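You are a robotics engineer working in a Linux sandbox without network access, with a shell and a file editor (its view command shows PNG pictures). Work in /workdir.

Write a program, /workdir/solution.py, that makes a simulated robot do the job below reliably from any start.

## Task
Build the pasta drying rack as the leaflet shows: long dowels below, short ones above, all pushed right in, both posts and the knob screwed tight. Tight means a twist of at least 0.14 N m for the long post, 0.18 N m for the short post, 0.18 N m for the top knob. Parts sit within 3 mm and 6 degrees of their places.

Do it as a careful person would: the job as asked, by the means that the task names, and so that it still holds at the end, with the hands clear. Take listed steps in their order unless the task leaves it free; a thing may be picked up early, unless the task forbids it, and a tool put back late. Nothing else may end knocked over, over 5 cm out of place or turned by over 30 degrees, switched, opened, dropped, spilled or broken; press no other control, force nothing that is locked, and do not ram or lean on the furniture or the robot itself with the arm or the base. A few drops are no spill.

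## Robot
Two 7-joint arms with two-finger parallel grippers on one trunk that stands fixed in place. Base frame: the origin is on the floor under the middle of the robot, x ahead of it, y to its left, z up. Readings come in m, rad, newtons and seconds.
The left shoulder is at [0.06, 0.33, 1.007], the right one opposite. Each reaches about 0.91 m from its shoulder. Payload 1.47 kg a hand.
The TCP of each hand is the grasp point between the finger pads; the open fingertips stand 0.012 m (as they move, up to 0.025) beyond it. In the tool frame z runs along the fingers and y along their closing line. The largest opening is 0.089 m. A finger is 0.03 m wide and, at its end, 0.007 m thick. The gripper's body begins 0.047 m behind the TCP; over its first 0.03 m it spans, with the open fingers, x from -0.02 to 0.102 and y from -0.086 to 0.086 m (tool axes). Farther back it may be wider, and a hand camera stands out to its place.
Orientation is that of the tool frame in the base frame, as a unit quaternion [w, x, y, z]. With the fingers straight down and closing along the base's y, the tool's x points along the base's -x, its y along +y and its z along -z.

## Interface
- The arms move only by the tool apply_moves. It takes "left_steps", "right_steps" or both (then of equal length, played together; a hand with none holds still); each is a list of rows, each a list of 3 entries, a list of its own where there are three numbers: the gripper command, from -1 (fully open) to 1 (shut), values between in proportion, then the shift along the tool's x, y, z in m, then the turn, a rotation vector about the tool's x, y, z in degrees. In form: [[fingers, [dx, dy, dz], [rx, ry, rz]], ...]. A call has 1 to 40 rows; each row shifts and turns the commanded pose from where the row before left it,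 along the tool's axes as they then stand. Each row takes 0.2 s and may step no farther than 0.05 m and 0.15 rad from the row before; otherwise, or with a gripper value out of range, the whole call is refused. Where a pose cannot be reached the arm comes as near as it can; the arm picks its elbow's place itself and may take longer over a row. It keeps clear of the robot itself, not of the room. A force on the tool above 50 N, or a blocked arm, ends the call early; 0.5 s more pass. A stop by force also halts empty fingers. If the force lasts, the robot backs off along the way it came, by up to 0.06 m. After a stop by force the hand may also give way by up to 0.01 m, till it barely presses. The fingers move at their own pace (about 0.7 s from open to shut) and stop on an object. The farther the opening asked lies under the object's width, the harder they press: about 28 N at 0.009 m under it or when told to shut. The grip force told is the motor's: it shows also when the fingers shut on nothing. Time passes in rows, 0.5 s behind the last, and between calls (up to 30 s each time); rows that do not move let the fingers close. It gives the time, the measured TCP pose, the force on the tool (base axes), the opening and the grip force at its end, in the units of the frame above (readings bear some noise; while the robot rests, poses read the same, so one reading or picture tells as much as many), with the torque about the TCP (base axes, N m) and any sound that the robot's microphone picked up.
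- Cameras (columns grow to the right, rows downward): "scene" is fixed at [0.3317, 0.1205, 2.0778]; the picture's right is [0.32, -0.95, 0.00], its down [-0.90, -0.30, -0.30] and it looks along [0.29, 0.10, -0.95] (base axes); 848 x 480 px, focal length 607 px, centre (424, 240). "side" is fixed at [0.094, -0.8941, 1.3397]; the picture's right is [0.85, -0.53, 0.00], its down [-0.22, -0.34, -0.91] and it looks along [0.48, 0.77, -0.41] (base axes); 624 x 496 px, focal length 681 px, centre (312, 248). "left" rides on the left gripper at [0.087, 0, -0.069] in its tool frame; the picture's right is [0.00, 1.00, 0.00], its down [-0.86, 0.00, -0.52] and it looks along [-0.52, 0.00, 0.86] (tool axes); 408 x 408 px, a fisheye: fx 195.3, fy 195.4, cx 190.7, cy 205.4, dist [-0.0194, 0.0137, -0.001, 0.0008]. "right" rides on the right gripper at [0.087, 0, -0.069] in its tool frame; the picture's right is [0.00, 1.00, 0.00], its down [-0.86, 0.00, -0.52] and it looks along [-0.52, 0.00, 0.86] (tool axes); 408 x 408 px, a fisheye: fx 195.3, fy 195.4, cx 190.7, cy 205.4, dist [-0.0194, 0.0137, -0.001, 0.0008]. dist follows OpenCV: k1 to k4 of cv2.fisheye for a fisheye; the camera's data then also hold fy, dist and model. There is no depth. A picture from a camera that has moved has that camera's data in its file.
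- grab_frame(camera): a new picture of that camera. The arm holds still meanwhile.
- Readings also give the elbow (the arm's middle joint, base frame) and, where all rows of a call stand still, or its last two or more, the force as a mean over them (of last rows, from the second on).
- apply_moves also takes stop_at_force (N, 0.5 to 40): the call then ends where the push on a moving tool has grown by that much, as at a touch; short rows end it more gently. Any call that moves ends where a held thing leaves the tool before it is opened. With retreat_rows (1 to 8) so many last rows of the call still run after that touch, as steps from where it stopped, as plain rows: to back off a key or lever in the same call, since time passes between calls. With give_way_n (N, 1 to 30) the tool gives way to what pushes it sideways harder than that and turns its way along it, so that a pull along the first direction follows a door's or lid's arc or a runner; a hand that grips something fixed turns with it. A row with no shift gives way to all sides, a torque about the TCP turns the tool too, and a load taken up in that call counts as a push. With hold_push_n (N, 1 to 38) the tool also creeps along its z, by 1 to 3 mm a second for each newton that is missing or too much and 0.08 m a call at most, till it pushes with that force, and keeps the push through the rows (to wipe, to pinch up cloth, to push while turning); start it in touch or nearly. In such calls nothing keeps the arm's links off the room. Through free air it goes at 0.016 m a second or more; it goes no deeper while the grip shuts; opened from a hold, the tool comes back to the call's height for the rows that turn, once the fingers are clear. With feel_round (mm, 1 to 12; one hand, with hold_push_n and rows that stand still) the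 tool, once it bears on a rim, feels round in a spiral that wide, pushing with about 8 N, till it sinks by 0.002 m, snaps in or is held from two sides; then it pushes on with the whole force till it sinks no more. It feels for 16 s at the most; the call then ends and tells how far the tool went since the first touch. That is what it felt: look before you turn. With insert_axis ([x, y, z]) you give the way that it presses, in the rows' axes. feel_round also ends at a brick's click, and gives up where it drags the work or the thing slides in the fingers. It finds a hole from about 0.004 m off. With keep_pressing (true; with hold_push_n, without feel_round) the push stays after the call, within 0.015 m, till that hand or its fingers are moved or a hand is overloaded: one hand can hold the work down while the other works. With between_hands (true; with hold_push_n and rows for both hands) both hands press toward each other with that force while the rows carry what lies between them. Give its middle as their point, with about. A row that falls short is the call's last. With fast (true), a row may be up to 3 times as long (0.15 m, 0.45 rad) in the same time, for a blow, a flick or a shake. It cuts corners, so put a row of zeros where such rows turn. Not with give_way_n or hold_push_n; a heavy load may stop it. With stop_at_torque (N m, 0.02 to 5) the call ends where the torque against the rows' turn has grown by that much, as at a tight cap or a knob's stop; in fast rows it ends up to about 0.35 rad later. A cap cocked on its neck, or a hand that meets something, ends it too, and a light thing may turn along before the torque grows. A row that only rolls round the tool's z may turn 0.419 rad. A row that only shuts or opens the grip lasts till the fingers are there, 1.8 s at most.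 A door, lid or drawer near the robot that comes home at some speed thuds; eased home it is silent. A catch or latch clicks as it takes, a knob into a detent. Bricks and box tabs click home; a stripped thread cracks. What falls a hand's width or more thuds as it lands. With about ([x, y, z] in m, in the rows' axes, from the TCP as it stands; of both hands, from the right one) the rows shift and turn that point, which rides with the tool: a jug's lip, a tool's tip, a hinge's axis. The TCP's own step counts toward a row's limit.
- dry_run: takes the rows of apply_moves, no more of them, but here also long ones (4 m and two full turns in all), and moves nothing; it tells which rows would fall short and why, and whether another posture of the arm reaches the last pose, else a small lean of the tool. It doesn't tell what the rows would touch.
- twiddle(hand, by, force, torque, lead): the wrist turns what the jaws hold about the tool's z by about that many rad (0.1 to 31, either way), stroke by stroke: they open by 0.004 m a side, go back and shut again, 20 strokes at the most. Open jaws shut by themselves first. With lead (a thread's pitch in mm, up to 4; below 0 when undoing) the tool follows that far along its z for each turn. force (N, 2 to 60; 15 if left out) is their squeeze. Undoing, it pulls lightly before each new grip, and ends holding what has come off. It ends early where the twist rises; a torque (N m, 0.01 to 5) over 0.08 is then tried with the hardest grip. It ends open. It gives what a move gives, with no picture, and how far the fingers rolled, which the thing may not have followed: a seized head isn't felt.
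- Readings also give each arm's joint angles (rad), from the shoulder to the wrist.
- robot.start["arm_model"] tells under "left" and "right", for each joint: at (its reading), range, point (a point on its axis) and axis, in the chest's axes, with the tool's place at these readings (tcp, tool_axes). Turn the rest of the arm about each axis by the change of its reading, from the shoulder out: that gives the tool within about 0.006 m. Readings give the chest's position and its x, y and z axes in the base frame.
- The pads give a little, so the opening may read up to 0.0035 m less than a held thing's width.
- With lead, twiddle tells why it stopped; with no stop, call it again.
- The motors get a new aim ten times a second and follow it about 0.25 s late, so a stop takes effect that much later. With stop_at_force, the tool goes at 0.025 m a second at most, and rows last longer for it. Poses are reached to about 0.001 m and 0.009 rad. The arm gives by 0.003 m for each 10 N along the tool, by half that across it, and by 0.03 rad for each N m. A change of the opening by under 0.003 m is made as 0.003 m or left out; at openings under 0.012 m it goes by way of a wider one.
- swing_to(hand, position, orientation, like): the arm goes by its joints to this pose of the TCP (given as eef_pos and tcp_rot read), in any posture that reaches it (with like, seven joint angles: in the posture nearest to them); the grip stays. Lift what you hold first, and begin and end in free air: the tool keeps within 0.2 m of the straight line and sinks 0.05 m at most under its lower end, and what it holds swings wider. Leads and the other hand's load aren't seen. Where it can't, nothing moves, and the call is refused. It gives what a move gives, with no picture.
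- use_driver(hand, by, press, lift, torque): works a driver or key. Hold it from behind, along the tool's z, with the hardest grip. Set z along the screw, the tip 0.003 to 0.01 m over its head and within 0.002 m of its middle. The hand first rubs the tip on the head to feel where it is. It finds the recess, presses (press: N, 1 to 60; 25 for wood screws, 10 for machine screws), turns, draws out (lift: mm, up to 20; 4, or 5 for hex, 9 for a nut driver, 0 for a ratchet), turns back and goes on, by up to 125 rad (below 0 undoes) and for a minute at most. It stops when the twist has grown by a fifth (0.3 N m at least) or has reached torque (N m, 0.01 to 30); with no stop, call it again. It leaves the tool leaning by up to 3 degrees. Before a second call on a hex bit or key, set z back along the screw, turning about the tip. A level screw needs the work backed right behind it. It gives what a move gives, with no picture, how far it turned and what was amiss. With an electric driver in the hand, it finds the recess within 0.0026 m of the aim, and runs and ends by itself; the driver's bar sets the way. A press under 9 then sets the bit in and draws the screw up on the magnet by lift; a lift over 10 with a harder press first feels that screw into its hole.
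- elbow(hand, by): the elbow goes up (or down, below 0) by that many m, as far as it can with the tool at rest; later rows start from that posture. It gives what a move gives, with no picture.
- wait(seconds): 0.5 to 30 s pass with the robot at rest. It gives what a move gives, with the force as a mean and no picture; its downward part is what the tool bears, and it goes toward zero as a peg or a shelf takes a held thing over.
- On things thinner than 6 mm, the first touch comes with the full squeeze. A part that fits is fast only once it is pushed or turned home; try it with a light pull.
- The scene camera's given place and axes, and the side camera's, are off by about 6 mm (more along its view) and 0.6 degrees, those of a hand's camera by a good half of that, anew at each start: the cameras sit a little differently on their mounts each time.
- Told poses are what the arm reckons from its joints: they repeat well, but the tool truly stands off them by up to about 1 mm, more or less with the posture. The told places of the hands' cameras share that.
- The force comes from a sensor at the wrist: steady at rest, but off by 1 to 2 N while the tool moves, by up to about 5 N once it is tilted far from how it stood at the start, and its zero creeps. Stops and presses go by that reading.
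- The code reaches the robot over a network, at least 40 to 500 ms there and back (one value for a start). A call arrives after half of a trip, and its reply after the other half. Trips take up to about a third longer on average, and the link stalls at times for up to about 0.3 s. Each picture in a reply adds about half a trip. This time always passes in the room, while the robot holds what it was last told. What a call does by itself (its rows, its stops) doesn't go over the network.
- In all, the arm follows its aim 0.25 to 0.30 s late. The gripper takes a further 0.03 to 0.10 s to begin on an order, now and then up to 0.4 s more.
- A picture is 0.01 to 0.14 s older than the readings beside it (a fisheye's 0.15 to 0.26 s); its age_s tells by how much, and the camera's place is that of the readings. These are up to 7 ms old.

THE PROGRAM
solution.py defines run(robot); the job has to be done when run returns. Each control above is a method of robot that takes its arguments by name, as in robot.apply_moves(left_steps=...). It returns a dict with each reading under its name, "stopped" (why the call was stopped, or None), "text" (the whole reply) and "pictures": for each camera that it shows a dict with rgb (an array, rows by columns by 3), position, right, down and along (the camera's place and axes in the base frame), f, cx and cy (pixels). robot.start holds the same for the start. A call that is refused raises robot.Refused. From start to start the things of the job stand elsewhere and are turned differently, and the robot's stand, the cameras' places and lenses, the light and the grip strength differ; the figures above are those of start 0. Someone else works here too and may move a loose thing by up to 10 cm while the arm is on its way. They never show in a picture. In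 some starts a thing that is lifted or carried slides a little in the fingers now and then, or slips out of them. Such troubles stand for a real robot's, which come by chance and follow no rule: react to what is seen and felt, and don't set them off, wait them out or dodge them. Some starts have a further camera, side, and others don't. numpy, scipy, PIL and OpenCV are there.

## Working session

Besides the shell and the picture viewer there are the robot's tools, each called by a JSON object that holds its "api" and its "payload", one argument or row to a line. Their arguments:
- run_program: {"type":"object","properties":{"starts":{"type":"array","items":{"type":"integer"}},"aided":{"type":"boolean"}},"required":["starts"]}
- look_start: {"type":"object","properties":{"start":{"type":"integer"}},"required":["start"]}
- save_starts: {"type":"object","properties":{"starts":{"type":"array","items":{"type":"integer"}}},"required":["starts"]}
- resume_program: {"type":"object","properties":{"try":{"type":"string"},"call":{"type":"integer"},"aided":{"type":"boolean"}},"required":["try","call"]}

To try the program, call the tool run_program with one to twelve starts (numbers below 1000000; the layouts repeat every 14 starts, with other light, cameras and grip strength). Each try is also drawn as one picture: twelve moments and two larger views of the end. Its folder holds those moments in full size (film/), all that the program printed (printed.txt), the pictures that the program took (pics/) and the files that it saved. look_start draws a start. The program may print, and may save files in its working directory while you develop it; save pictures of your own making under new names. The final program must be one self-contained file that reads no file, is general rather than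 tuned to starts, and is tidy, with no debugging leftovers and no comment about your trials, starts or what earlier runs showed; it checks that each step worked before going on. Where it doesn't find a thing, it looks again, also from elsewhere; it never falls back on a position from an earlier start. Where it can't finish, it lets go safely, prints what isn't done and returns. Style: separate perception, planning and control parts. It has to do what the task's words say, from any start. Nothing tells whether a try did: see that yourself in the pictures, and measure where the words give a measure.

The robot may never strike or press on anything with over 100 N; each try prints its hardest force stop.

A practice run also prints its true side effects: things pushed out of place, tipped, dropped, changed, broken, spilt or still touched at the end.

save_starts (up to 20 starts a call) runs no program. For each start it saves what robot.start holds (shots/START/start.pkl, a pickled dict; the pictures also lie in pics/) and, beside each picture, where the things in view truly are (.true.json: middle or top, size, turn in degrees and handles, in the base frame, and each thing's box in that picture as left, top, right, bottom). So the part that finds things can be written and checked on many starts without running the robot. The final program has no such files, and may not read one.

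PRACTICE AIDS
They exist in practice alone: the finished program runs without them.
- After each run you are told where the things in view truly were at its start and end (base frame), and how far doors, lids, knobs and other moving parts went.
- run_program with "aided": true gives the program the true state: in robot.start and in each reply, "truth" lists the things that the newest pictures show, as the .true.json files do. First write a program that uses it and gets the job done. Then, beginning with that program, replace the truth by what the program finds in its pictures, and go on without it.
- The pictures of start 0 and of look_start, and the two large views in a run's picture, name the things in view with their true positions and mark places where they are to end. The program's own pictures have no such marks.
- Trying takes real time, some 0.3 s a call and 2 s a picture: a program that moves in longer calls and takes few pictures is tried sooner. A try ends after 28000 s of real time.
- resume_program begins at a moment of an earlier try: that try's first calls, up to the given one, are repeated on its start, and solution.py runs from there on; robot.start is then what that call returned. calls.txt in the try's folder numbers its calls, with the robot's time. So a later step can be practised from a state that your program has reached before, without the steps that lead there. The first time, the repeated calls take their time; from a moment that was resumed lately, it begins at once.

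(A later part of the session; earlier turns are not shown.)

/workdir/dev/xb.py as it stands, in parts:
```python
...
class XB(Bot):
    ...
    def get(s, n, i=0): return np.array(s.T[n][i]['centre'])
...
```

View /workdir/view/m.png

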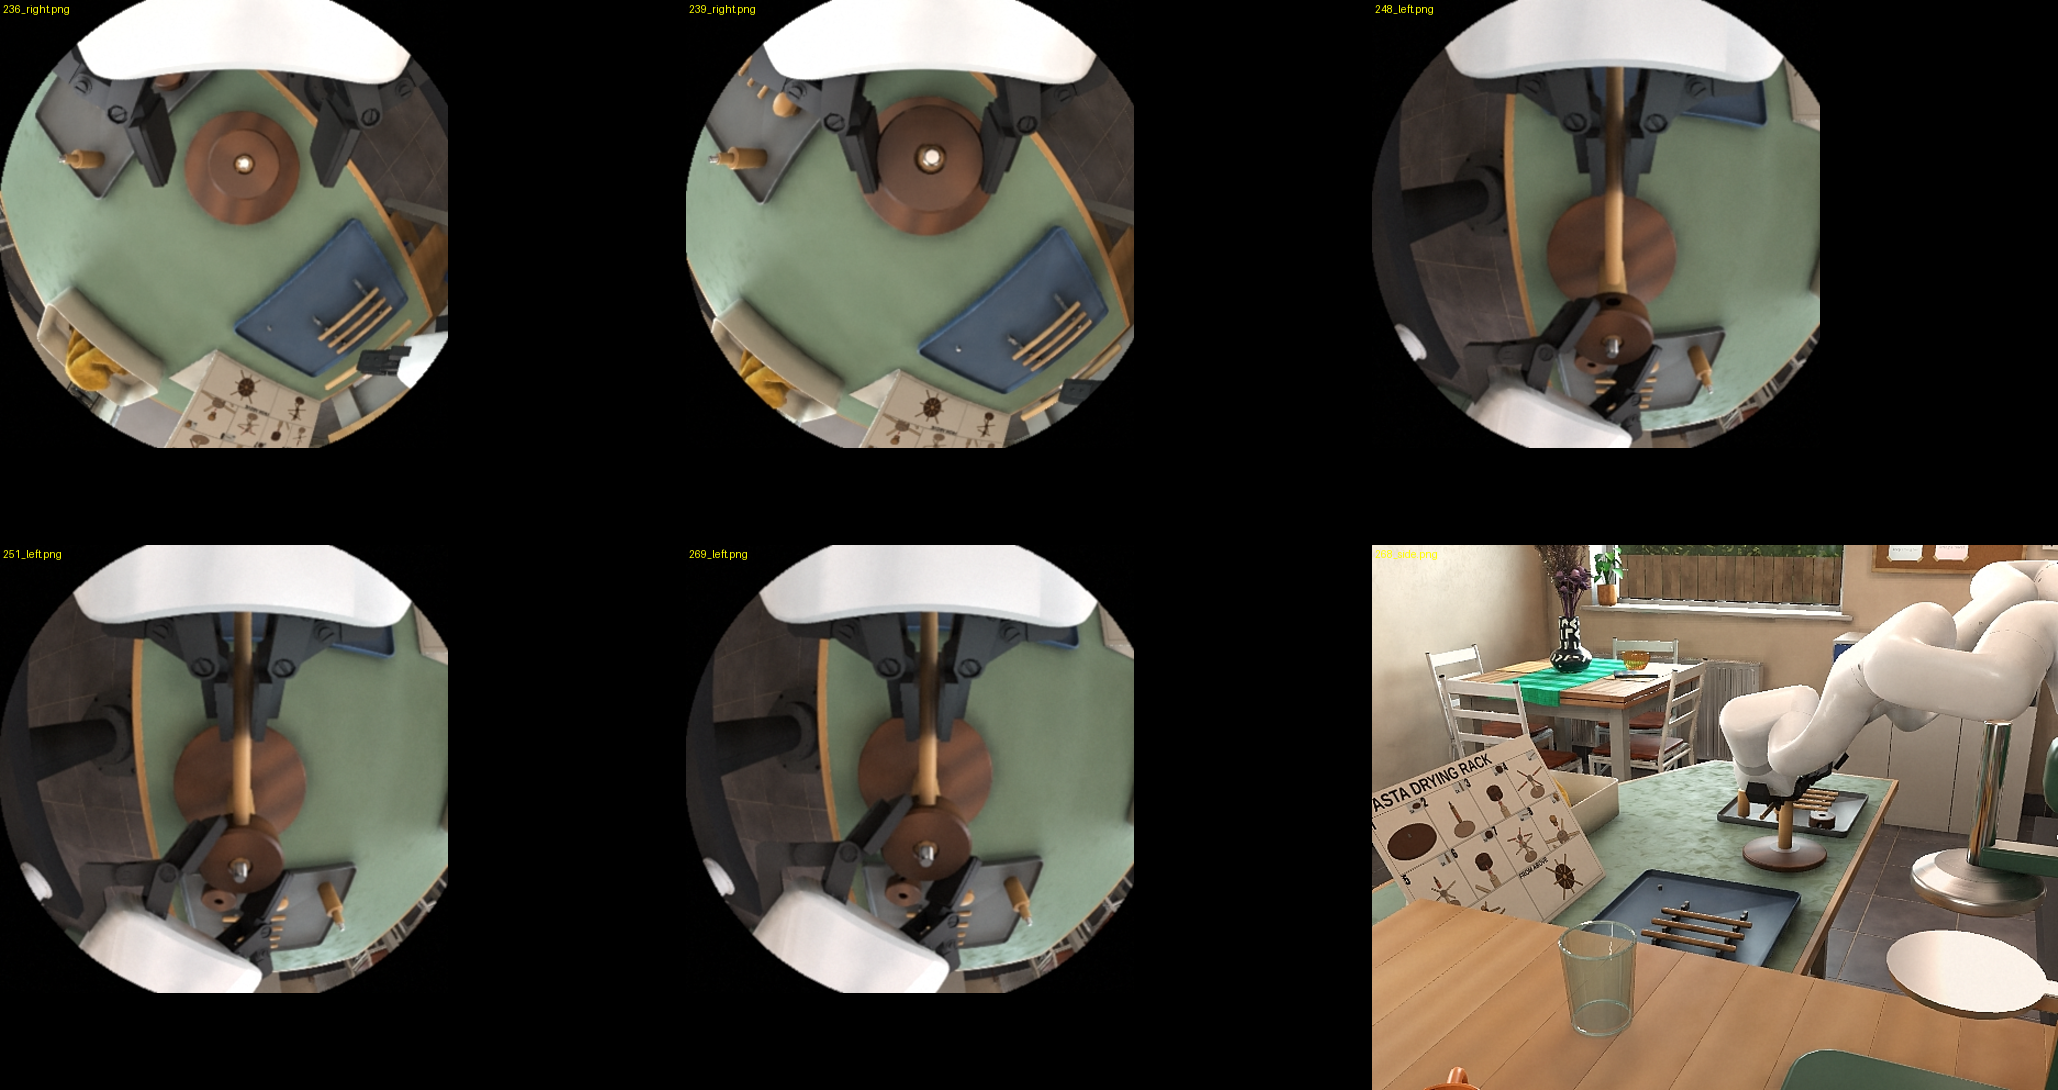

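```bash
cd /workdir; cat dev/base.py dev/kin.py dev/xb.py
```

```text
import numpy as np, cv2, pickle, time
from scipy.spatial.transform import Rotation as Rot

def quat_R(q):
    return Rot.from_quat([q[1], q[2], q[3], q[0]]).as_matrix()
def R_quat(R):
    q = Rot.from_matrix(R).as_quat(); return [float(q[3]), float(q[0]), float(q[1]), float(q[2])]
def Rz(deg): return Rot.from_euler('z', deg, degrees=True).as_matrix()
def Ry(deg): return Rot.from_euler('y', deg, degrees=True).as_matrix()
def Rx(deg): return Rot.from_euler('x', deg, degrees=True).as_matrix()
DOWN = np.diag([-1.0, 1.0, -1.0])
def pose_R(yaw, pitch=0.0):
    """yaw about base z; pitch>0 tips the fingers forward (toward the yaw heading)."""
    return Rz(yaw) @ Ry(-pitch) @ DOWN

class Bot:
    def __init__(s, robot):
        s.r = robot; s.last = robot.start; s.n = 0
        s.cmd = {h: (np.array(robot.start[h+'_eef_pos']), quat_R(robot.start[h+'_tcp_rot'])) for h in ('left','right')}
        s.grip = {'left': -1.0, 'right': -1.0}
    def pose(s, h):
        return np.array(s.last[h+'_eef_pos']), quat_R(s.last[h+'_tcp_rot'])
    def rows(s, h, p1, R1, grip=None, step=0.04, turn=8.0, nmin=1, frm=None):
        p0, R0 = frm if frm is not None else s.pose(h)
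        if R1 is None: R1 = R0
        p1 = np.array(p1, float)
        rv = Rot.from_matrix(R0.T @ R1).as_rotvec()
        n = max(nmin, int(np.ceil(np.linalg.norm(p1-p0)/step)), int(np.ceil(np.degrees(np.linalg.norm(rv))/turn)))
        g = s.grip[h] if grip is None else grip
        out = []
        for i in range(n):
            Ri = R0 @ Rot.from_rotvec(rv*i/n).as_matrix()
            out.append([g, (Ri.T @ (p1-p0)/n).tolist(), np.degrees(rv/n).tolist()])
        return out
    def do(s, name, **kw):
        r = getattr(s.r, name)(**kw)
        if 'left_eef_pos' in r: s.last = r
        return r
    def move(s, h, p, R=None, grip=None, step=0.04, turn=8.0, nmin=1, **kw):
        rows = s.rows(h, p, R, grip, step, turn, nmin)
        if grip is not None: s.grip[h] = grip
        for i in range(0, len(rows), 40):
            r = s.do('apply_moves', **{h+'_steps': rows[i:i+40]}, **kw)
        p1, R1 = s.pose(h)
        print(f"move {h} t={r['time']:.1f} err={np.round((p1-p)*1000,1)} F={r[h+'_contact_force']} T={r[h+'_ft_torque']} w={r[h+'_grip_width']} stop={r['stopped']} q={r[h+'_joint angles']}")
        return r
    def snap(s, cam, tag):
        r = s.r.grab_frame(camera=cam)
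        pickle.dump({'pic': r['pictures'][cam], 'state': {k:v for k,v in s.last.items() if k not in ('pictures',)}, 'truth': r.get('truth')}, open(f'{tag}.pkl','wb'))
        return r
def rodrigues(a, t):
    K = np.array([[0, -a[2], a[1]], [a[2], 0, -a[0]], [-a[1], a[0], 0]])
    return np.eye(3) + np.sin(t) * K + (1 - np.cos(t)) * K @ K

class Kin:
    def __init__(s, start, hand):
        m = start['arm_model'][hand]
        A = np.array(start['chest axes']).T; c = np.array(start['chest position'])
        s.q0 = np.array(m['at']); s.lim = np.array(m['range'])
        s.pt = np.array(m['point']) @ A.T + c
        ax = np.array(m['axis']) @ A.T; s.ax = ax / np.linalg.norm(ax, axis=1)[:, None]
        s.p0 = A @ np.array(m['tcp']) + c
        u, _, vt = np.linalg.svd(A @ np.array(m['tool_axes']).T); s.R0 = u @ vt
    def fk(s, q):
        R, t = np.eye(3), np.zeros(3); pts, axs = [], []
        for i in range(7):
            pts.append(R @ s.pt[i] + t); axs.append(R @ s.ax[i])
            Ri = rodrigues(s.ax[i], q[i] - s.q0[i])
            t = R @ (s.pt[i] - Ri @ s.pt[i]) + t; R = R @ Ri
        return R @ s.p0 + t, R @ s.R0, np.array(pts), np.array(axs)
    def ik(s, p, R, seed, iters=80, rest=None):
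        q = np.array(seed, float); rest = q.copy() if rest is None else np.array(rest)
        for it in range(iters):
            pc, Rc, pts, axs = s.fk(q)
            e = np.r_[p - pc, 0.3 * Rot.from_matrix(R @ Rc.T).as_rotvec()]
            J = np.vstack([np.cross(axs, pc - pts).T, 0.3 * axs.T])
            Jp = J.T @ np.linalg.inv(J @ J.T + 1e-4 * np.eye(6))
            dq = Jp @ e
            if it < iters - 15: dq += 0.2 * (np.eye(7) - np.linalg.pinv(J) @ J) @ (rest - q)
            dq *= min(1, 0.3 / (np.abs(dq).max() + 1e-9))
            q = np.clip(q + dq, s.lim[:, 0] + 0.03, s.lim[:, 1] - 0.03)
        return q, np.linalg.norm(e)
def gcmd(w): return float(np.clip(1 - 2*w/0.089, -1, 1))
def top_R(heading, pitch=0.0):
    """camera on the far / upper side; fingers tipped toward the heading"""
    return Rz(heading) @ Ry(-pitch) @ DOWN @ Rz(180)
class XB(Bot):
    def __init__(s, robot):
        super().__init__(robot); s.T = {}
        for h in ('left','right'):
            s.grip[h] = gcmd(s.last[h+'_grip_width']) if s.last[h+'_finger_force'] < 5 else 1.0
        s.upd(robot.start.get('truth'))
    def upd(s, T):
        seen = {}
        for t in T or []: seen.setdefault(t['name'], []).append(t)
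        s.T.update(seen)
    def truth(s, *names, cam='side'):
        r = s.r.grab_frame(camera=cam); s.upd(r.get('truth'))
        now = set(t['name'] for t in r.get('truth') or [])
        for n in names:
            for t in s.T.get(n, []): print('   TRUE' if n in now else '   old ', n, t['centre'], 'yaw', t['yaw'], 'tilt', t['tilt'], t['foot_top_z'], {k:v for k,v in t.items() if k not in ('name','centre','yaw','tilt','foot_top_z','size','box')} or '')
    def get(s, n, i=0): return np.array(s.T[n][i]['centre'])
    def show(s, h, r, tag=''):
        p, R = s.pose(h)
        extra = [l for l in r['text'].split('\n') if not l.startswith(('left_','right_','time','chest','left joints','right joints'))]
        print(f"{tag} {h[0]} t={r['time']:.1f} p={np.round(p,4)} F={r[h+'_contact_force']} T={r[h+'_ft_torque']} w={r[h+'_grip_width']} gf={r[h+'_finger_force']} stop={r['stopped']}", extra or '')
    def move(s, h, p, R=None, grip=None, step=0.04, turn=8.0, nmin=1, quiet=False, **kw):
        rows = s.rows(h, p, R, grip, step, turn, nmin)
        if grip is not None: s.grip[h] = grip
        for i in range(0, len(rows), 40):
            r = s.do('apply_moves', **{h+'_steps': rows[i:i+40]}, **kw)
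        e = (s.pose(h)[0]-p)*1000
        if not quiet or np.linalg.norm(e) > 3 or r['stopped']: s.show(h, r, f"move err={np.round(e,1)}")
        return r
    def go(s, h, p, R=None, **kw): return s.move(h, p, R, quiet=True, **kw)
    def rel(s, h, d, **kw): return s.move(h, s.pose(h)[0]+np.array(d), None, **kw)
    def fingers(s, h, g, n=1):
        s.grip[h] = g
        r = s.do('apply_moves', **{h+'_steps': [[g,[0,0,0],[0,0,0]]]*n}); s.show(h, r, 'grip'); return r
    def press(s, h, n=5, **kw):
        r = s.do('apply_moves', **{h+'_steps': [[s.grip[h],[0,0,0],[0,0,0]]]*n}, **kw); s.show(h, r, 'press'); return r
    def swing(s, h, p, R, like=None):
        kw = {} if like is None else {'like': [float(x) for x in like]}
        r = s.do('swing_to', hand=h, position=[float(x) for x in p], orientation=R_quat(R), **kw)
        print('swing', h, r['time'], np.round((s.pose(h)[0]-p)*1000,1), r[h+'_joint angles'], r['stopped']); return r
    def kin(s, h):
        if not hasattr(s,'K'): s.K = {a: Kin(s.r.start, a) for a in ('left','right')}
        return s.K[h]
    def travel(s, h, p, R, rest=(0.2,0.5,0,1.6,0,0.5,0)):
        K = s.kin(h); p = np.array(p, float)
        q1, e = K.ik(p, R, rest); print('ik', np.round(q1,2), round(e,4))
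        def leg(qa, qb, depth):
            pa, Ra = K.fk(qa)[:2]; pb, Rb = K.fk(qb)[:2]
            low = min(K.fk(qa+(qb-qa)*t)[0][2] for t in np.linspace(0,1,11))
            if (low > min(pa[2],pb[2])-0.02 and np.abs(qb-qa).max()<1.15) or depth == 0: return [qb]
            qm = (qa+qb)/2; Rm = K.fk(qm)[1]
            qm, _ = K.ik((pa+pb)/2+[0,0,0.01], Rm, qm)
            return leg(qa,qm,depth-1)+leg(qm,qb,depth-1)
        way = leg(np.array(s.last[h+'_joint angles']), q1, 3)
        for q in way[:-1]:
            pp, RR = K.fk(q)[:2]; s.swing(h, pp, RR, like=q)
        return s.swing(h, p, R, like=q1)
    def both(s, dL, dR, n=1, **kw):
        """d = (shift base, rotvec base deg)"""
        a = {}
        for h, d in (('left', dL), ('right', dR)):
            R = s.pose(h)[1]
            a[h+'_steps'] = [[s.grip[h], (R.T@np.array(d[0])/n).tolist(), (R.T@np.array(d[1])/n).tolist()]]*n
        return s.do('apply_moves', **a, **kw)
    def err(s, h, p, R):
        p1, R1 = s.pose(h); return p-p1, np.degrees(Rot.from_matrix(R@R1.T).as_rotvec())
    def high(s):
        s.truth(); T = s.T.get('long dowel',[])+s.T.get('short dowel',[])+s.T['hub']
        print('   ', [(t['name'][:5],t['centre'],t['yaw'],t['tilt']) for t in T if t['centre'][2]>0.8])
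def extra(r): return [l for l in r['text'].split('\n') if not l.startswith(('left_','right_','time','chest','left joints','right joints'))] or ''
```

```bash
cd /workdir; cat dev/e11.py; ls dev runs; cat runs/015_start3/printed.txt | tail -60; tail -5 runs/015_start3/calls.txt
```

```text
def run(robot):
    b = XB(robot); L='left'; Rr='right'
    foot = np.array([0.642,-0.018]); zg = np.array([-0.0053,0.0007,0.0151])
    RH = top_R(45,45); PH = np.array([foot[0]-0.005,foot[1]-0.005,0.8945])
    b.travel(Rr, [0.5,-0.15,1.03], RH)
    b.go(Rr, PH+[0,0,0.06], RH, grip=gcmd(0.08)); b.snap(Rr,'g0'); b.move(Rr, PH, RH, step=0.02); b.fingers(Rr,1); b.snap(Rr,'g1'); b.high()
    foot = [t['centre'] for t in b.T['hub'] if t['centre'][2]>0.8][0]
    R = top_R(-90,45)
    tipd = 0.0775 - zg[0]
    P = np.array([foot[0], foot[1]+0.029+tipd+0.015, 0.880+zg[2]])
    b.travel(L, P+[0,0.06,0.03], R)
    b.go(L, P, R); b.move(L, P, R); b.snap(L,'g2'); b.high()
    b.move(L, P-[0,0.021,0], R, step=0.003); b.snap(L,'g3')
    PH, RH = b.pose(Rr)
    for k in range(12):
        eL, rL = b.err(L, P, R); eR, rR = b.err(Rr, PH, RH)
        eL[1] = -0.003
        r = b.both((eL, rL*0.7), (eR, rR*0.7))
        print(k, 'L', r['left_eef_pos'], r['left_contact_force'], 'R', r['right_eef_pos'], r['right_contact_force'], r['stopped'] or '', extra(r))
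        if k%3==2: b.high()
    b.snap(L,'g4')
dev:
base.py
e1.py
e10.py
e11.py
e2.py
e3.py
e4.py
e5.py
e6.py
e7.py
e8.py
e9.py
kin.py
mont.py
t_ik.py
t_kin.py
t_sw.py
xb.py

runs:
002_start3
003_start3
004_start3
005_start3
006_start3
007_start3
008_start3
009_start3
010_start3
011_start3
012_start3
013_start3
014_start3
015_start3
ik [ 0.79 -0.45 -0.43  2.56  0.49  0.3  -0.87] 0.0
swing right 228.6 [ 0.2 -0.5 -0. ] [1.157, -0.607, -0.866, 2.227, -0.072, 1.025, -1.838] None
swing right 230.7 [-0.2 -0.4 -0.1] [0.787, -0.447, -0.429, 2.564, 0.489, 0.302, -0.869] None
move err=[0.4 0.2 0.2] r t=234.6 p=[ 0.6374 -0.0228  0.8947] F=[-0.6, -0.2, 0.6] T=[-0.03, 0.0, -0.03] w=0.0801 gf=0.1 stop=None 
grip r t=236.4 p=[ 0.6369 -0.0225  0.8945] F=[-1.0, 0.2, 0.4] T=[-0.01, -0.07, -0.06] w=0.056 gf=27.3 stop=None 
    [('long ', [0.687, 0.279, 0.896], -89.0, 90), ('hub', [0.643, -0.018, 0.88], -91.0, 0)]
ik [-0.49  0.57  0.64  1.69  0.55  1.   -1.81] 0.0
swing left 238.8 [-0.4  0.1 -0.1] [0.494, 0.269, -0.438, 2.063, -1.576, 0.129, 1.468] None
swing left 241.0 [ 0.3 -0.3  0.1] [0.269, 0.264, -0.033, 1.995, -0.754, 0.511, 0.38] None
swing left 243.3 [-0.  -0.2  0.7] [-0.075, 0.394, 0.332, 1.676, -0.101, 0.944, -0.672] None
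swing left 245.6 [-0.2  0.   0.5] [-0.501, 0.567, 0.649, 1.689, 0.552, 1.0, -1.819] None
move err=[ 0.2 -0.6  0.4] l t=247.8 p=[0.6432 0.1082 0.8955] F=[0.5, 0.3, -0.1] T=[0.03, -0.02, -0.13] w=0.0101 gf=28.0 stop=None 
    [('long ', [0.643, 0.103, 0.88], 180.0, 90), ('hub', [0.643, -0.018, 0.88], -91.0, 0)]
move err=[0.2 0.5 0.1] l t=250.7 p=[0.6432 0.0883 0.8952] F=[0.1, 0.0, -0.2] T=[0.05, -0.05, -0.09] w=0.0101 gf=27.9 stop=None 
0 L [0.6434, 0.0869, 0.8954] [-0.9, 2.8, 1.8] R [0.6372, -0.0229, 0.8946] [-0.8, 0.1, 0.9]  
1 L [0.6435, 0.086, 0.8957] [-1.1, 5.7, 2.3] R [0.6377, -0.0237, 0.8952] [0.5, -1.7, 1.3]  
2 L [0.644, 0.0861, 0.8953] [-1.5, 8.9, 3.4] R [0.6377, -0.0235, 0.8951] [0.1, -3.7, 2.9]  
    [('long ', [0.644, 0.08, 0.88], 180.0, 91), ('hub', [0.643, -0.019, 0.881], -91.0, 0)]
3 L [0.644, 0.0851, 0.8945] [-1.7, 11.3, 2.3] R [0.638, -0.0241, 0.8953] [1.6, -5.0, 4.1]  
4 L [0.6439, 0.0844, 0.8949] [-1.1, 13.8, 2.3] R [0.6377, -0.0246, 0.8956] [1.7, -7.5, 5.1]  
5 L [0.6442, 0.084, 0.8949] [-1.3, 16.0, 2.3] R [0.6381, -0.025, 0.8956] [1.9, -9.3, 6.1]  
    [('long ', [0.644, 0.079, 0.879], -180.0, 92), ('hub', [0.644, -0.021, 0.881], -91.0, 0)]
6 L [0.6441, 0.0839, 0.8942] [-0.7, 19.0, 1.2] R [0.6381, -0.0248, 0.8955] [1.9, -11.9, 6.7]  
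7 L [0.6428, 0.0813, 0.8938] [-0.1, 19.4, -0.6] R [0.6373, -0.024, 0.8948] [1.2, -13.0, 7.8]  
8 L [0.6431, 0.079, 0.8936] [-0.2, 19.7, -2.3] R [0.6371, -0.0232, 0.8947] [0.5, -14.1, 8.4]  
    [('long ', [0.643, 0.073, 0.878], -180.0, 92), ('hub', [0.642, -0.019, 0.88], -91.0, 0)]
9 L [0.643, 0.077, 0.8948] [0.0, 20.5, -2.8] R [0.6371, -0.0234, 0.8947] [0.4, -14.7, 8.7]  
10 L [0.6431, 0.0744, 0.8955] [0.3, 20.5, -2.3] R [0.6368, -0.0232, 0.8946] [0.1, -15.4, 9.6]  
11 L [0.644, 0.0735, 0.8959] [0.0, 23.4, -0.8] R [0.6376, -0.024, 0.8945] [-0.1, -17.5, 8.8]  
    [('long ', [0.644, 0.068, 0.881], 180.0, 90), ('hub', [0.643, -0.02, 0.88], -91.0, 0)]
222 262.0 s apply_moves
223 262.9 s apply_moves
224 264.1 s apply_moves
225 264.4 s grab_frame
226 264.8 s grab_frame
```

View /workdir/start0/pics/000_scene.png

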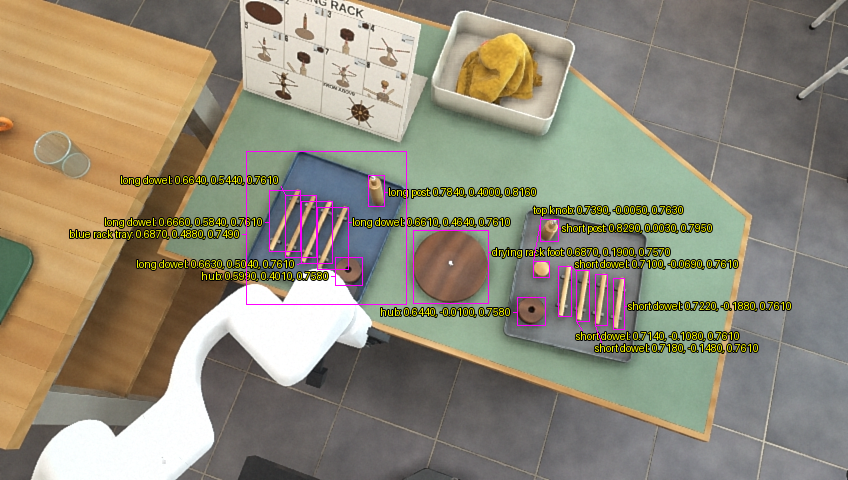

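```bash
cd /workdir; ls runs/015_start3 runs/015_start3/film; python - <<'E'
import json,glob
for s in range(14):
    T=json.load(open(glob.glob(f'shots/{s}/pics/*scene*.true.json')[0]))
    T=T if isinstance(T,list) else T.get('things',T)
    d={}
    for t in T: d.setdefault(t['name'],[]).append(t)
    if s==0: print([ (k,len(v)) for k,v in d.items()]); print(T[0])
    print(s, {k:[ (t['centre'][:2]) for t in v] for k,v in d.items() if k in('foot','long post','short post','top knob','hub')}, [ (k,round(v[0]['yaw'])) for k,v in d.items() if 'tray' in k])
E
```

```text
runs/015_start3:
calls.txt
film
film.png
g0.pkl
g1.pkl
g2.pkl
g3.pkl
g4.pkl
pics
printed.txt
solution.py

runs/015_start3/film:
00_225s.png
01_225s.png
02_239s.png
03_239s.png
04_239s.png
05_239s.png
06_252s.png
07_252s.png
08_252s.png
09_252s.png
10_265s.png
11_265s.png
[('drying rack foot', 1), ('hub', 2), ('long dowel', 4), ('short dowel', 4), ('long post', 1), ('short post', 1), ('top knob', 1), ('blue rack tray', 1)]
{'name': 'drying rack foot', 'centre': [0.687, 0.19, 0.757], 'size': [0.17, 0.17, 0.034], 'yaw': 170.0, 'tilt': 0, 'foot_top_z': [0.74, 0.774], 'box': [413, 230, 488, 303]}
0 {'hub': [[0.599, 0.401], [0.644, -0.01]], 'long post': [[0.784, 0.4]], 'short post': [[0.829, 0.003]], 'top knob': [[0.739, -0.005]]} [('blue rack tray', -92)]
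1 {'hub': [[0.617, 0.328], [0.61, -0.055]], 'long post': [[0.801, 0.346]], 'short post': [[0.795, -0.06]], 'top knob': [[0.705, -0.06]]} []
2 {'hub': [[0.626, 0.318], [0.676, -0.05]], 'long post': [[0.811, 0.33]], 'short post': [[0.86, -0.067]], 'top knob': [[0.77, -0.061]]} [('blue rack tray', -88)]
3 {'hub': [[0.62, 0.205], [0.61, -0.205]], 'long post': [[0.805, 0.216]], 'short post': [[0.795, -0.21]], 'top knob': [[0.705, -0.21]]} [('grey rack tray', -90), ('blue rack tray', -88)]
4 {'hub': [[0.624, 0.386], [0.619, -0.006]], 'long post': [[0.809, 0.381]], 'short post': [[0.804, -0.013]], 'top knob': [[0.714, -0.012]]} [('grey rack tray', -90)]
5 {'hub': [[0.613, 0.412], [0.608, -0.013]], 'long post': [[0.797, 0.392]], 'short post': [[0.793, -0.008]], 'top knob': [[0.703, -0.013]]} [('grey rack tray', -87)]
6 {'hub': [[0.63, 0.255], [0.611, -0.167]], 'long post': [[0.815, 0.257]], 'short post': [[0.796, -0.15]], 'top knob': [[0.706, -0.161]]} [('grey rack tray', -83)]
7 {'hub': [[0.649, 0.206], [0.67, -0.188]], 'long post': [[0.834, 0.211]], 'short post': [[0.852, -0.225]], 'top knob': [[0.763, -0.21]]} []
8 {'hub': [[0.604, 0.346], [0.629, -0.053]], 'long post': [[0.788, 0.362]], 'short post': [[0.813, -0.07]], 'top knob': [[0.724, -0.064]]} [('grey rack tray', -94), ('blue rack tray', -87)]
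9 {'hub': [[0.65, 0.242], [0.637, -0.145]], 'long post': [[0.835, 0.249]], 'short post': [[0.822, -0.163]], 'top knob': [[0.732, -0.157]]} [('blue rack tray', -89)]
10 {'hub': [[0.61, 0.205], [0.651, -0.197]], 'long post': [[0.795, 0.21]], 'short post': [[0.834, -0.226]], 'top knob': [[0.744, -0.214]]} [('blue rack tray', -90)]
11 {'hub': [[0.614, 0.232], [0.644, -0.143]], 'long post': [[0.798, 0.249]], 'short post': [[0.825, -0.18]], 'top knob': [[0.736, -0.164]]} [('blue rack tray', -86), ('grey rack tray', -100)]
12 {'hub': [[0.606, 0.361], [0.61, -0.055]], 'long post': [[0.79, 0.34]], 'short post': [[0.795, -0.06]], 'top knob': [[0.705, -0.06]]} [('grey rack tray', -90)]
13 {'hub': [[0.615, 0.309], [0.657, -0.091]], 'long post': [[0.8, 0.316]], 'short post': [[0.835, -0.141]], 'top knob': [[0.748, -0.119]]} [('grey rack tray', -104), ('blue rack tray', -89)]
```

```bash
cd /workdir; for i in 5 6 7; do echo "--- e$i"; cat dev/e$i.py; done; for r in 006 007; do echo "--- $r"; cut -c1-200 runs/${r}_start3/printed.txt | tail -32; done; python - <<'E'
import pickle
s=pickle.load(open('shots/0/start.pkl','rb'))
print(s['arm_model']['left']['range']); print(s['arm_model']['right']['range']); print(s.keys()); print({k:v for k,v in s['pictures']['left'].items() if k!='rgb'})
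E
```

```text
--- e5
def run(robot):
    b = XB(robot); L='left'; Rr='right'
    def step(d, deg=0, n=1, tag='', **kw):
        r = b.do('apply_moves', left_steps=[[b.grip[L],[0,0,d/n],[0,0,deg/n]]]*n, **kw)
        print(tag, d, deg, 'z', r['left_eef_pos'], 'F', r['left_contact_force'], 'T', r['left_ft_torque'], 'q7', r['left_joint angles'][6], r['stopped'], [l for l in r['text'].split('\n') if 'heard' in l or 'sound' in l])
        return r
    for k in range(7): step(0.002)
    step(0, tag='still'); step(0, tag='still')
    step(-0.003)
    for k in range(5):
        q7 = b.last['left_joint angles'][6]
        deg = round(np.degrees(q7+2.9))
        r = step(deg/360*0.00125, deg, int(deg/20)+1, stop_at_torque=0.06)
        b.truth('long post','drying rack foot')
        if r['stopped']: break
        b.fingers(L, gcmd(0.04))
        step(0,-330, 15)
        b.fingers(L, 1)
    step(0.008, n=2)
    for k in range(16):
        step(0, 4)
        if k%4==3: b.truth('long post','drying rack foot')
    step(-0.008)
    b.fingers(L, gcmd(0.05)); b.rel(L,[0,0,0.08]); b.truth('long post','drying rack foot')
--- e6
def run(robot):
    b = XB(robot); L='left'; Rr='right'
    def step(d, deg=0, n=1, tag='', **kw):
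        r = b.do('apply_moves', left_steps=[[b.grip[L],[0,0,d/n],[0,0,deg/n]]]*n, **kw)
        print(tag, deg, 'z', r['left_eef_pos'][2], 'Fz', r['left_contact_force'][2], 'Tz', r['left_ft_torque'][2], 'q7', r['left_joint angles'][6], r['stopped'] or '', [l for l in r['text'].split('\n') if not l.startswith(('left','right','time','chest'))] or '')
        return r
    step(0,-235, 12); b.fingers(L, 1)
    step(0.014,270, 14)
    for k in range(12):
        step(0, 5)
        if k%4==3: b.truth('long post','drying rack foot')
    step(-0.014)
    b.fingers(L, gcmd(0.04)); step(0,-200,10); b.fingers(L,1); step(0.022,0,2)
    for k in range(24):
        step(0, 5)
        if k%4==3: b.truth('long post','drying rack foot')
    step(-0.022)
    b.fingers(L, gcmd(0.05)); b.rel(L,[0,0,0.08]); b.truth('long post','drying rack foot')
--- e7
def run(robot):
    b = XB(robot); L='left'; Rr='right'
    def step(d, deg=0, n=1, tag='', **kw):
        r = b.do('apply_moves', left_steps=[[b.grip[L],[0,0,d/n],[0,0,deg/n]]]*n, **kw)
        print(tag, d, deg, 'p', r['left_eef_pos'], 'F', r['left_contact_force'], 'T', r['left_ft_torque'], 'q7', r['left_joint angles'][6], r['stopped'] or '', [l for l in r['text'].split('\n') if not l.startswith(('left','right','time','chest'))] or '')
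        return r
    b.truth(cam='scene'); b.truth()
    print(b.T['hub'])
    hub = [np.array(t['centre']) for t in b.T['hub'] if t['centre'][1]>0][0]; foot = b.get('drying rack foot')
    R = top_R(2)
    b.go(L, [0.62,0.1,0.96], R, grip=-1); b.go(L, [hub[0],hub[1],0.85], R); b.snap(L,'d0')
    b.go(L, [hub[0],hub[1],0.772], R, step=0.02); b.snap(L,'d1'); b.fingers(L,1); b.go(L,[hub[0],hub[1],0.95], R); b.snap(L,'d2'); b.truth('hub')
    b.go(L, [foot[0],foot[1],0.95], R); b.move(L, [foot[0],foot[1],0.94], R); b.snap(L,'d3'); b.truth('hub', 'long post')
    for k in range(5):
        step(0.01, 0, 5, stop_at_force=4); 
    b.truth('hub', 'long post'); b.snap(L,'d4')
    step(0, 45, 4); b.truth('hub', 'long post'); step(0, -45, 4); b.truth('hub', 'long post')
    b.fingers(L,-1); b.rel(L,[0,0,0.06]); b.truth('hub', 'long post'); b.snap(L,'d5')
--- 006
   TRUE long post [0.641, -0.02, 0.835] yaw -74.0 tilt 0 [0.763, 0.907] 
   TRUE drying rack foot [0.641, -0.02, 0.757] yaw 38.0 tilt 0 [0.74, 0.774] 
 0.008 0 z [0.6413, -0.0202, 0.8645] F [-4.3, 2.5, 10.8] T [0.11, 0.19, -0.03] q7 -0.22 None []
 0 4 z [0.6414, -0.0201, 0.8645] F [-4.4, 2.4, 10.9] T [0.14, 0.2, 0.02] q7 -0.286 None []
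 0 4 z [0.6414, -0.0201, 0.8645] F [-4.5, 2.0, 11.0] T [0.15, 0.19, 0.02] q7 -0.349 None []
 0 4 z [0.6414, -0.0201, 0.8645] F [-4.4, 2.6, 10.9] T [0.11, 0.2, 0.01] q7 -0.419 None []
 0 4 z [0.6414, -0.02, 0.8645] F [-4.1, 2.7, 10.9] T [0.15, 0.18, 0.02] q7 -0.48 None []
   TRUE long post [0.641, -0.02, 0.835] yaw -90.0 tilt 0 [0.763, 0.906] 
   TRUE drying rack foot [0.641, -0.02, 0.757] yaw 38.0 tilt 0 [0.74, 0.774] 
 0 4 z [0.6415, -0.02, 0.8645] F [-4.4, 2.1, 10.9] T [0.12, 0.2, 0.02] q7 -0.548 None []
 0 4 z [0.6415, -0.02, 0.8644] F [-4.1, 2.2, 10.7] T [0.14, 0.2, 0.02] q7 -0.613 None []
 0 4 z [0.6415, -0.02, 0.8644] F [-4.0, 2.3, 10.5] T [0.14, 0.2, 0.02] q7 -0.675 None []
 0 4 z [0.6415, -0.02, 0.8644] F [-3.9, 2.3, 10.5] T [0.12, 0.25, 0.02] q7 -0.745 None []
   TRUE long post [0.641, -0.02, 0.835] yaw -106.0 tilt 0 [0.763, 0.906] 
   TRUE drying rack foot [0.641, -0.02, 0.757] yaw 38.0 tilt 0 [0.74, 0.774] 
 0 4 z [0.6415, -0.02, 0.8644] F [-3.3, 2.3, 10.5] T [0.13, 0.26, 0.02] q7 -0.808 None []
 0 4 z [0.6415, -0.0199, 0.8644] F [-1.7, 1.2, 9.8] T [0.12, 0.2, 0.02] q7 -0.871 None []
 0 4 z [0.6415, -0.02, 0.8643] F [-2.2, 1.1, 10.0] T [0.14, 0.22, 0.02] q7 -0.937 None []
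 0 4 z [0.6415, -0.02, 0.8643] F [-1.7, 1.4, 9.7] T [0.15, 0.22, 0.03] q7 -1.002 None []
   TRUE long post [0.641, -0.02, 0.835] yaw -122.0 tilt 0 [0.763, 0.906] 
   TRUE drying rack foot [0.641, -0.02, 0.757] yaw 38.0 tilt 0 [0.74, 0.774] 
 0 4 z [0.6415, -0.0199, 0.8639] F [-3.6, 2.2, 10.6] T [0.17, 0.28, 0.02] q7 -1.07 None []
 0 4 z [0.6414, -0.0198, 0.8639] F [-1.3, 1.2, 10.0] T [0.17, 0.25, 0.02] q7 -1.133 None []
 0 4 z [0.6414, -0.0198, 0.8639] F [-1.5, 1.1, 10.2] T [0.14, 0.26, 0.02] q7 -1.201 None []
 0 4 z [0.6414, -0.0198, 0.8639] F [-1.3, 0.9, 10.2] T [0.19, 0.26, 0.02] q7 -1.269 None []
   TRUE long post [0.641, -0.02, 0.835] yaw -138.0 tilt 0 [0.763, 0.906] 
   TRUE drying rack foot [0.641, -0.02, 0.757] yaw 38.0 tilt 0 [0.74, 0.774] 
 -0.008 0 z [0.6412, -0.0196, 0.864] F [2.5, -1.3, -0.1] T [0.01, 0.01, 0.03] q7 -1.269 None []
grip l t=120.2 p=[ 0.6408 -0.02    0.8643] F=[0.1, -0.1, 0.0] T=[0.03, 0.01, 0.0] w=0.0497 gf=0.1 stop=None 
move err=[0.2 0.  0.7] l t=121.5 p=[ 0.641 -0.02   0.945] F=[-0.1, -0.3, 0.2] T=[0.06, -0.03, 0.0] w=0.0497 gf=0.0 stop=None 
   TRUE long post [0.641, -0.02, 0.835] yaw -138.0 tilt 0 [0.763, 0.906] 
   TRUE drying rack foot [0.641, -0.02, 0.757] yaw 39.0 tilt 0 [0.74, 0.774] 
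--- 007
 5 z 0.8587 Fz 17.0 Tz 0.64 q7 -0.183  
   TRUE long post [0.643, -0.02, 0.834] yaw -99.0 tilt 0 [0.762, 0.905] 
   TRUE drying rack foot [0.643, -0.02, 0.757] yaw 33.0 tilt 0 [0.74, 0.774] 
 5 z 0.8585 Fz 16.9 Tz 0.6 q7 -0.264  
 5 z 0.8585 Fz 16.7 Tz 0.52 q7 -0.351  
 5 z 0.8585 Fz 17.0 Tz 0.4 q7 -0.438  
 5 z 0.8585 Fz 16.4 Tz 0.51 q7 -0.51  
   TRUE long post [0.643, -0.02, 0.834] yaw -99.0 tilt 0 [0.762, 0.905] 
   TRUE drying rack foot [0.643, -0.02, 0.757] yaw 33.0 tilt 0 [0.74, 0.774] 
 5 z 0.8584 Fz 15.9 Tz 0.57 q7 -0.592  
 5 z 0.8584 Fz 16.4 Tz 0.55 q7 -0.672  
 5 z 0.8585 Fz 16.6 Tz 0.46 q7 -0.759  
 5 z 0.8585 Fz 16.7 Tz 0.4 q7 -0.841  
   TRUE long post [0.644, -0.02, 0.834] yaw -100.0 tilt 0 [0.762, 0.905] 
   TRUE drying rack foot [0.644, -0.02, 0.757] yaw 31.0 tilt 0 [0.74, 0.774] 
 5 z 0.8585 Fz 17.1 Tz 0.62 q7 -0.922  
 5 z 0.8584 Fz 17.6 Tz 0.63 q7 -1.0  
 5 z 0.8583 Fz 17.2 Tz 0.54 q7 -1.086  
 5 z 0.8583 Fz 18.2 Tz 0.49 q7 -1.169  
   TRUE long post [0.644, -0.02, 0.834] yaw -101.0 tilt 0 [0.762, 0.905] 
   TRUE drying rack foot [0.644, -0.02, 0.757] yaw 31.0 tilt 0 [0.74, 0.774] 
 5 z 0.8583 Fz 18.1 Tz 0.48 q7 -1.25  
 5 z 0.8583 Fz 17.6 Tz 0.63 q7 -1.326  
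 5 z 0.8583 Fz 17.1 Tz 0.61 q7 -1.412  
 5 z 0.8584 Fz 18.0 Tz 0.58 q7 -1.491  
   TRUE long post [0.644, -0.021, 0.834] yaw -103.0 tilt 0 [0.762, 0.905] 
   TRUE drying rack foot [0.644, -0.021, 0.757] yaw 29.0 tilt 0 [0.74, 0.774] 
 0 z 0.8649 Fz 0.0 Tz -0.01 q7 -1.511  
grip l t=179.9 p=[ 0.6414 -0.0198  0.8647] F=[-0.1, 0.2, -0.1] T=[-0.02, -0.02, 0.0] w=0.0497 gf=0.1 stop=None 
move err=[-1.   0.3 -0.8] l t=181.1 p=[ 0.6404 -0.0195  0.9439] F=[-0.5, -0.4, -0.5] T=[0.03, -0.08, 0.01] w=0.0497 gf=0.1 stop=None 
   TRUE long post [0.642, -0.018, 0.834] yaw -103.0 tilt 0 [0.762, 0.905] 
   TRUE drying rack foot [0.642, -0.018, 0.757] yaw 29.0 tilt 0 [0.74, 0.774] 
[[-3.05433, 3.05433], [-2.02458, 2.05949], [-3.05433, 3.05433], [-0.05236, 3.15905], [-3.05433, 3.05433], [-1.65806, 3.10669], [-3.05433, 3.05433]]
[[-3.05433, 3.05433], [-2.02458, 2.05949], [-3.05433, 3.05433], [-0.05236, 3.15905], [-3.05433, 3.05433], [-1.65806, 3.10669], [-3.05433, 3.05433]]
dict_keys(['stopped', 'text', 'time', 'left_eef_pos', 'left_tcp_rot', 'left_contact_force', 'left_ft_torque', 'left_grip_width', 'left_finger_force', 'left_joint angles', 'left_elbow', 'right_eef_pos', 'right_tcp_rot', 'right_contact_force', 'right_ft_torque', 'right_grip_width', 'right_finger_force', 'right_joint angles', 'right_elbow', 'chest position', 'chest axes', 'pictures', 'arm_model'])
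{'position': array([0.3589, 0.3119, 1.1028]), 'right': array([2.1e-03, 1.0e+00, 6.0e-04]), 'down': array([ 0.8567, -0.0021,  0.5159]), 'along': array([ 5.159e-01, -6.000e-04, -8.567e-01]), 'f': 195.3, 'cx': 190.7, 'cy': 205.4, 'fy': 195.4, 'dist': array([-0.0194,  0.0137, -0.001 ,  0.0008]), 'model': 'fisheye', 'age_s': 0.188}
```

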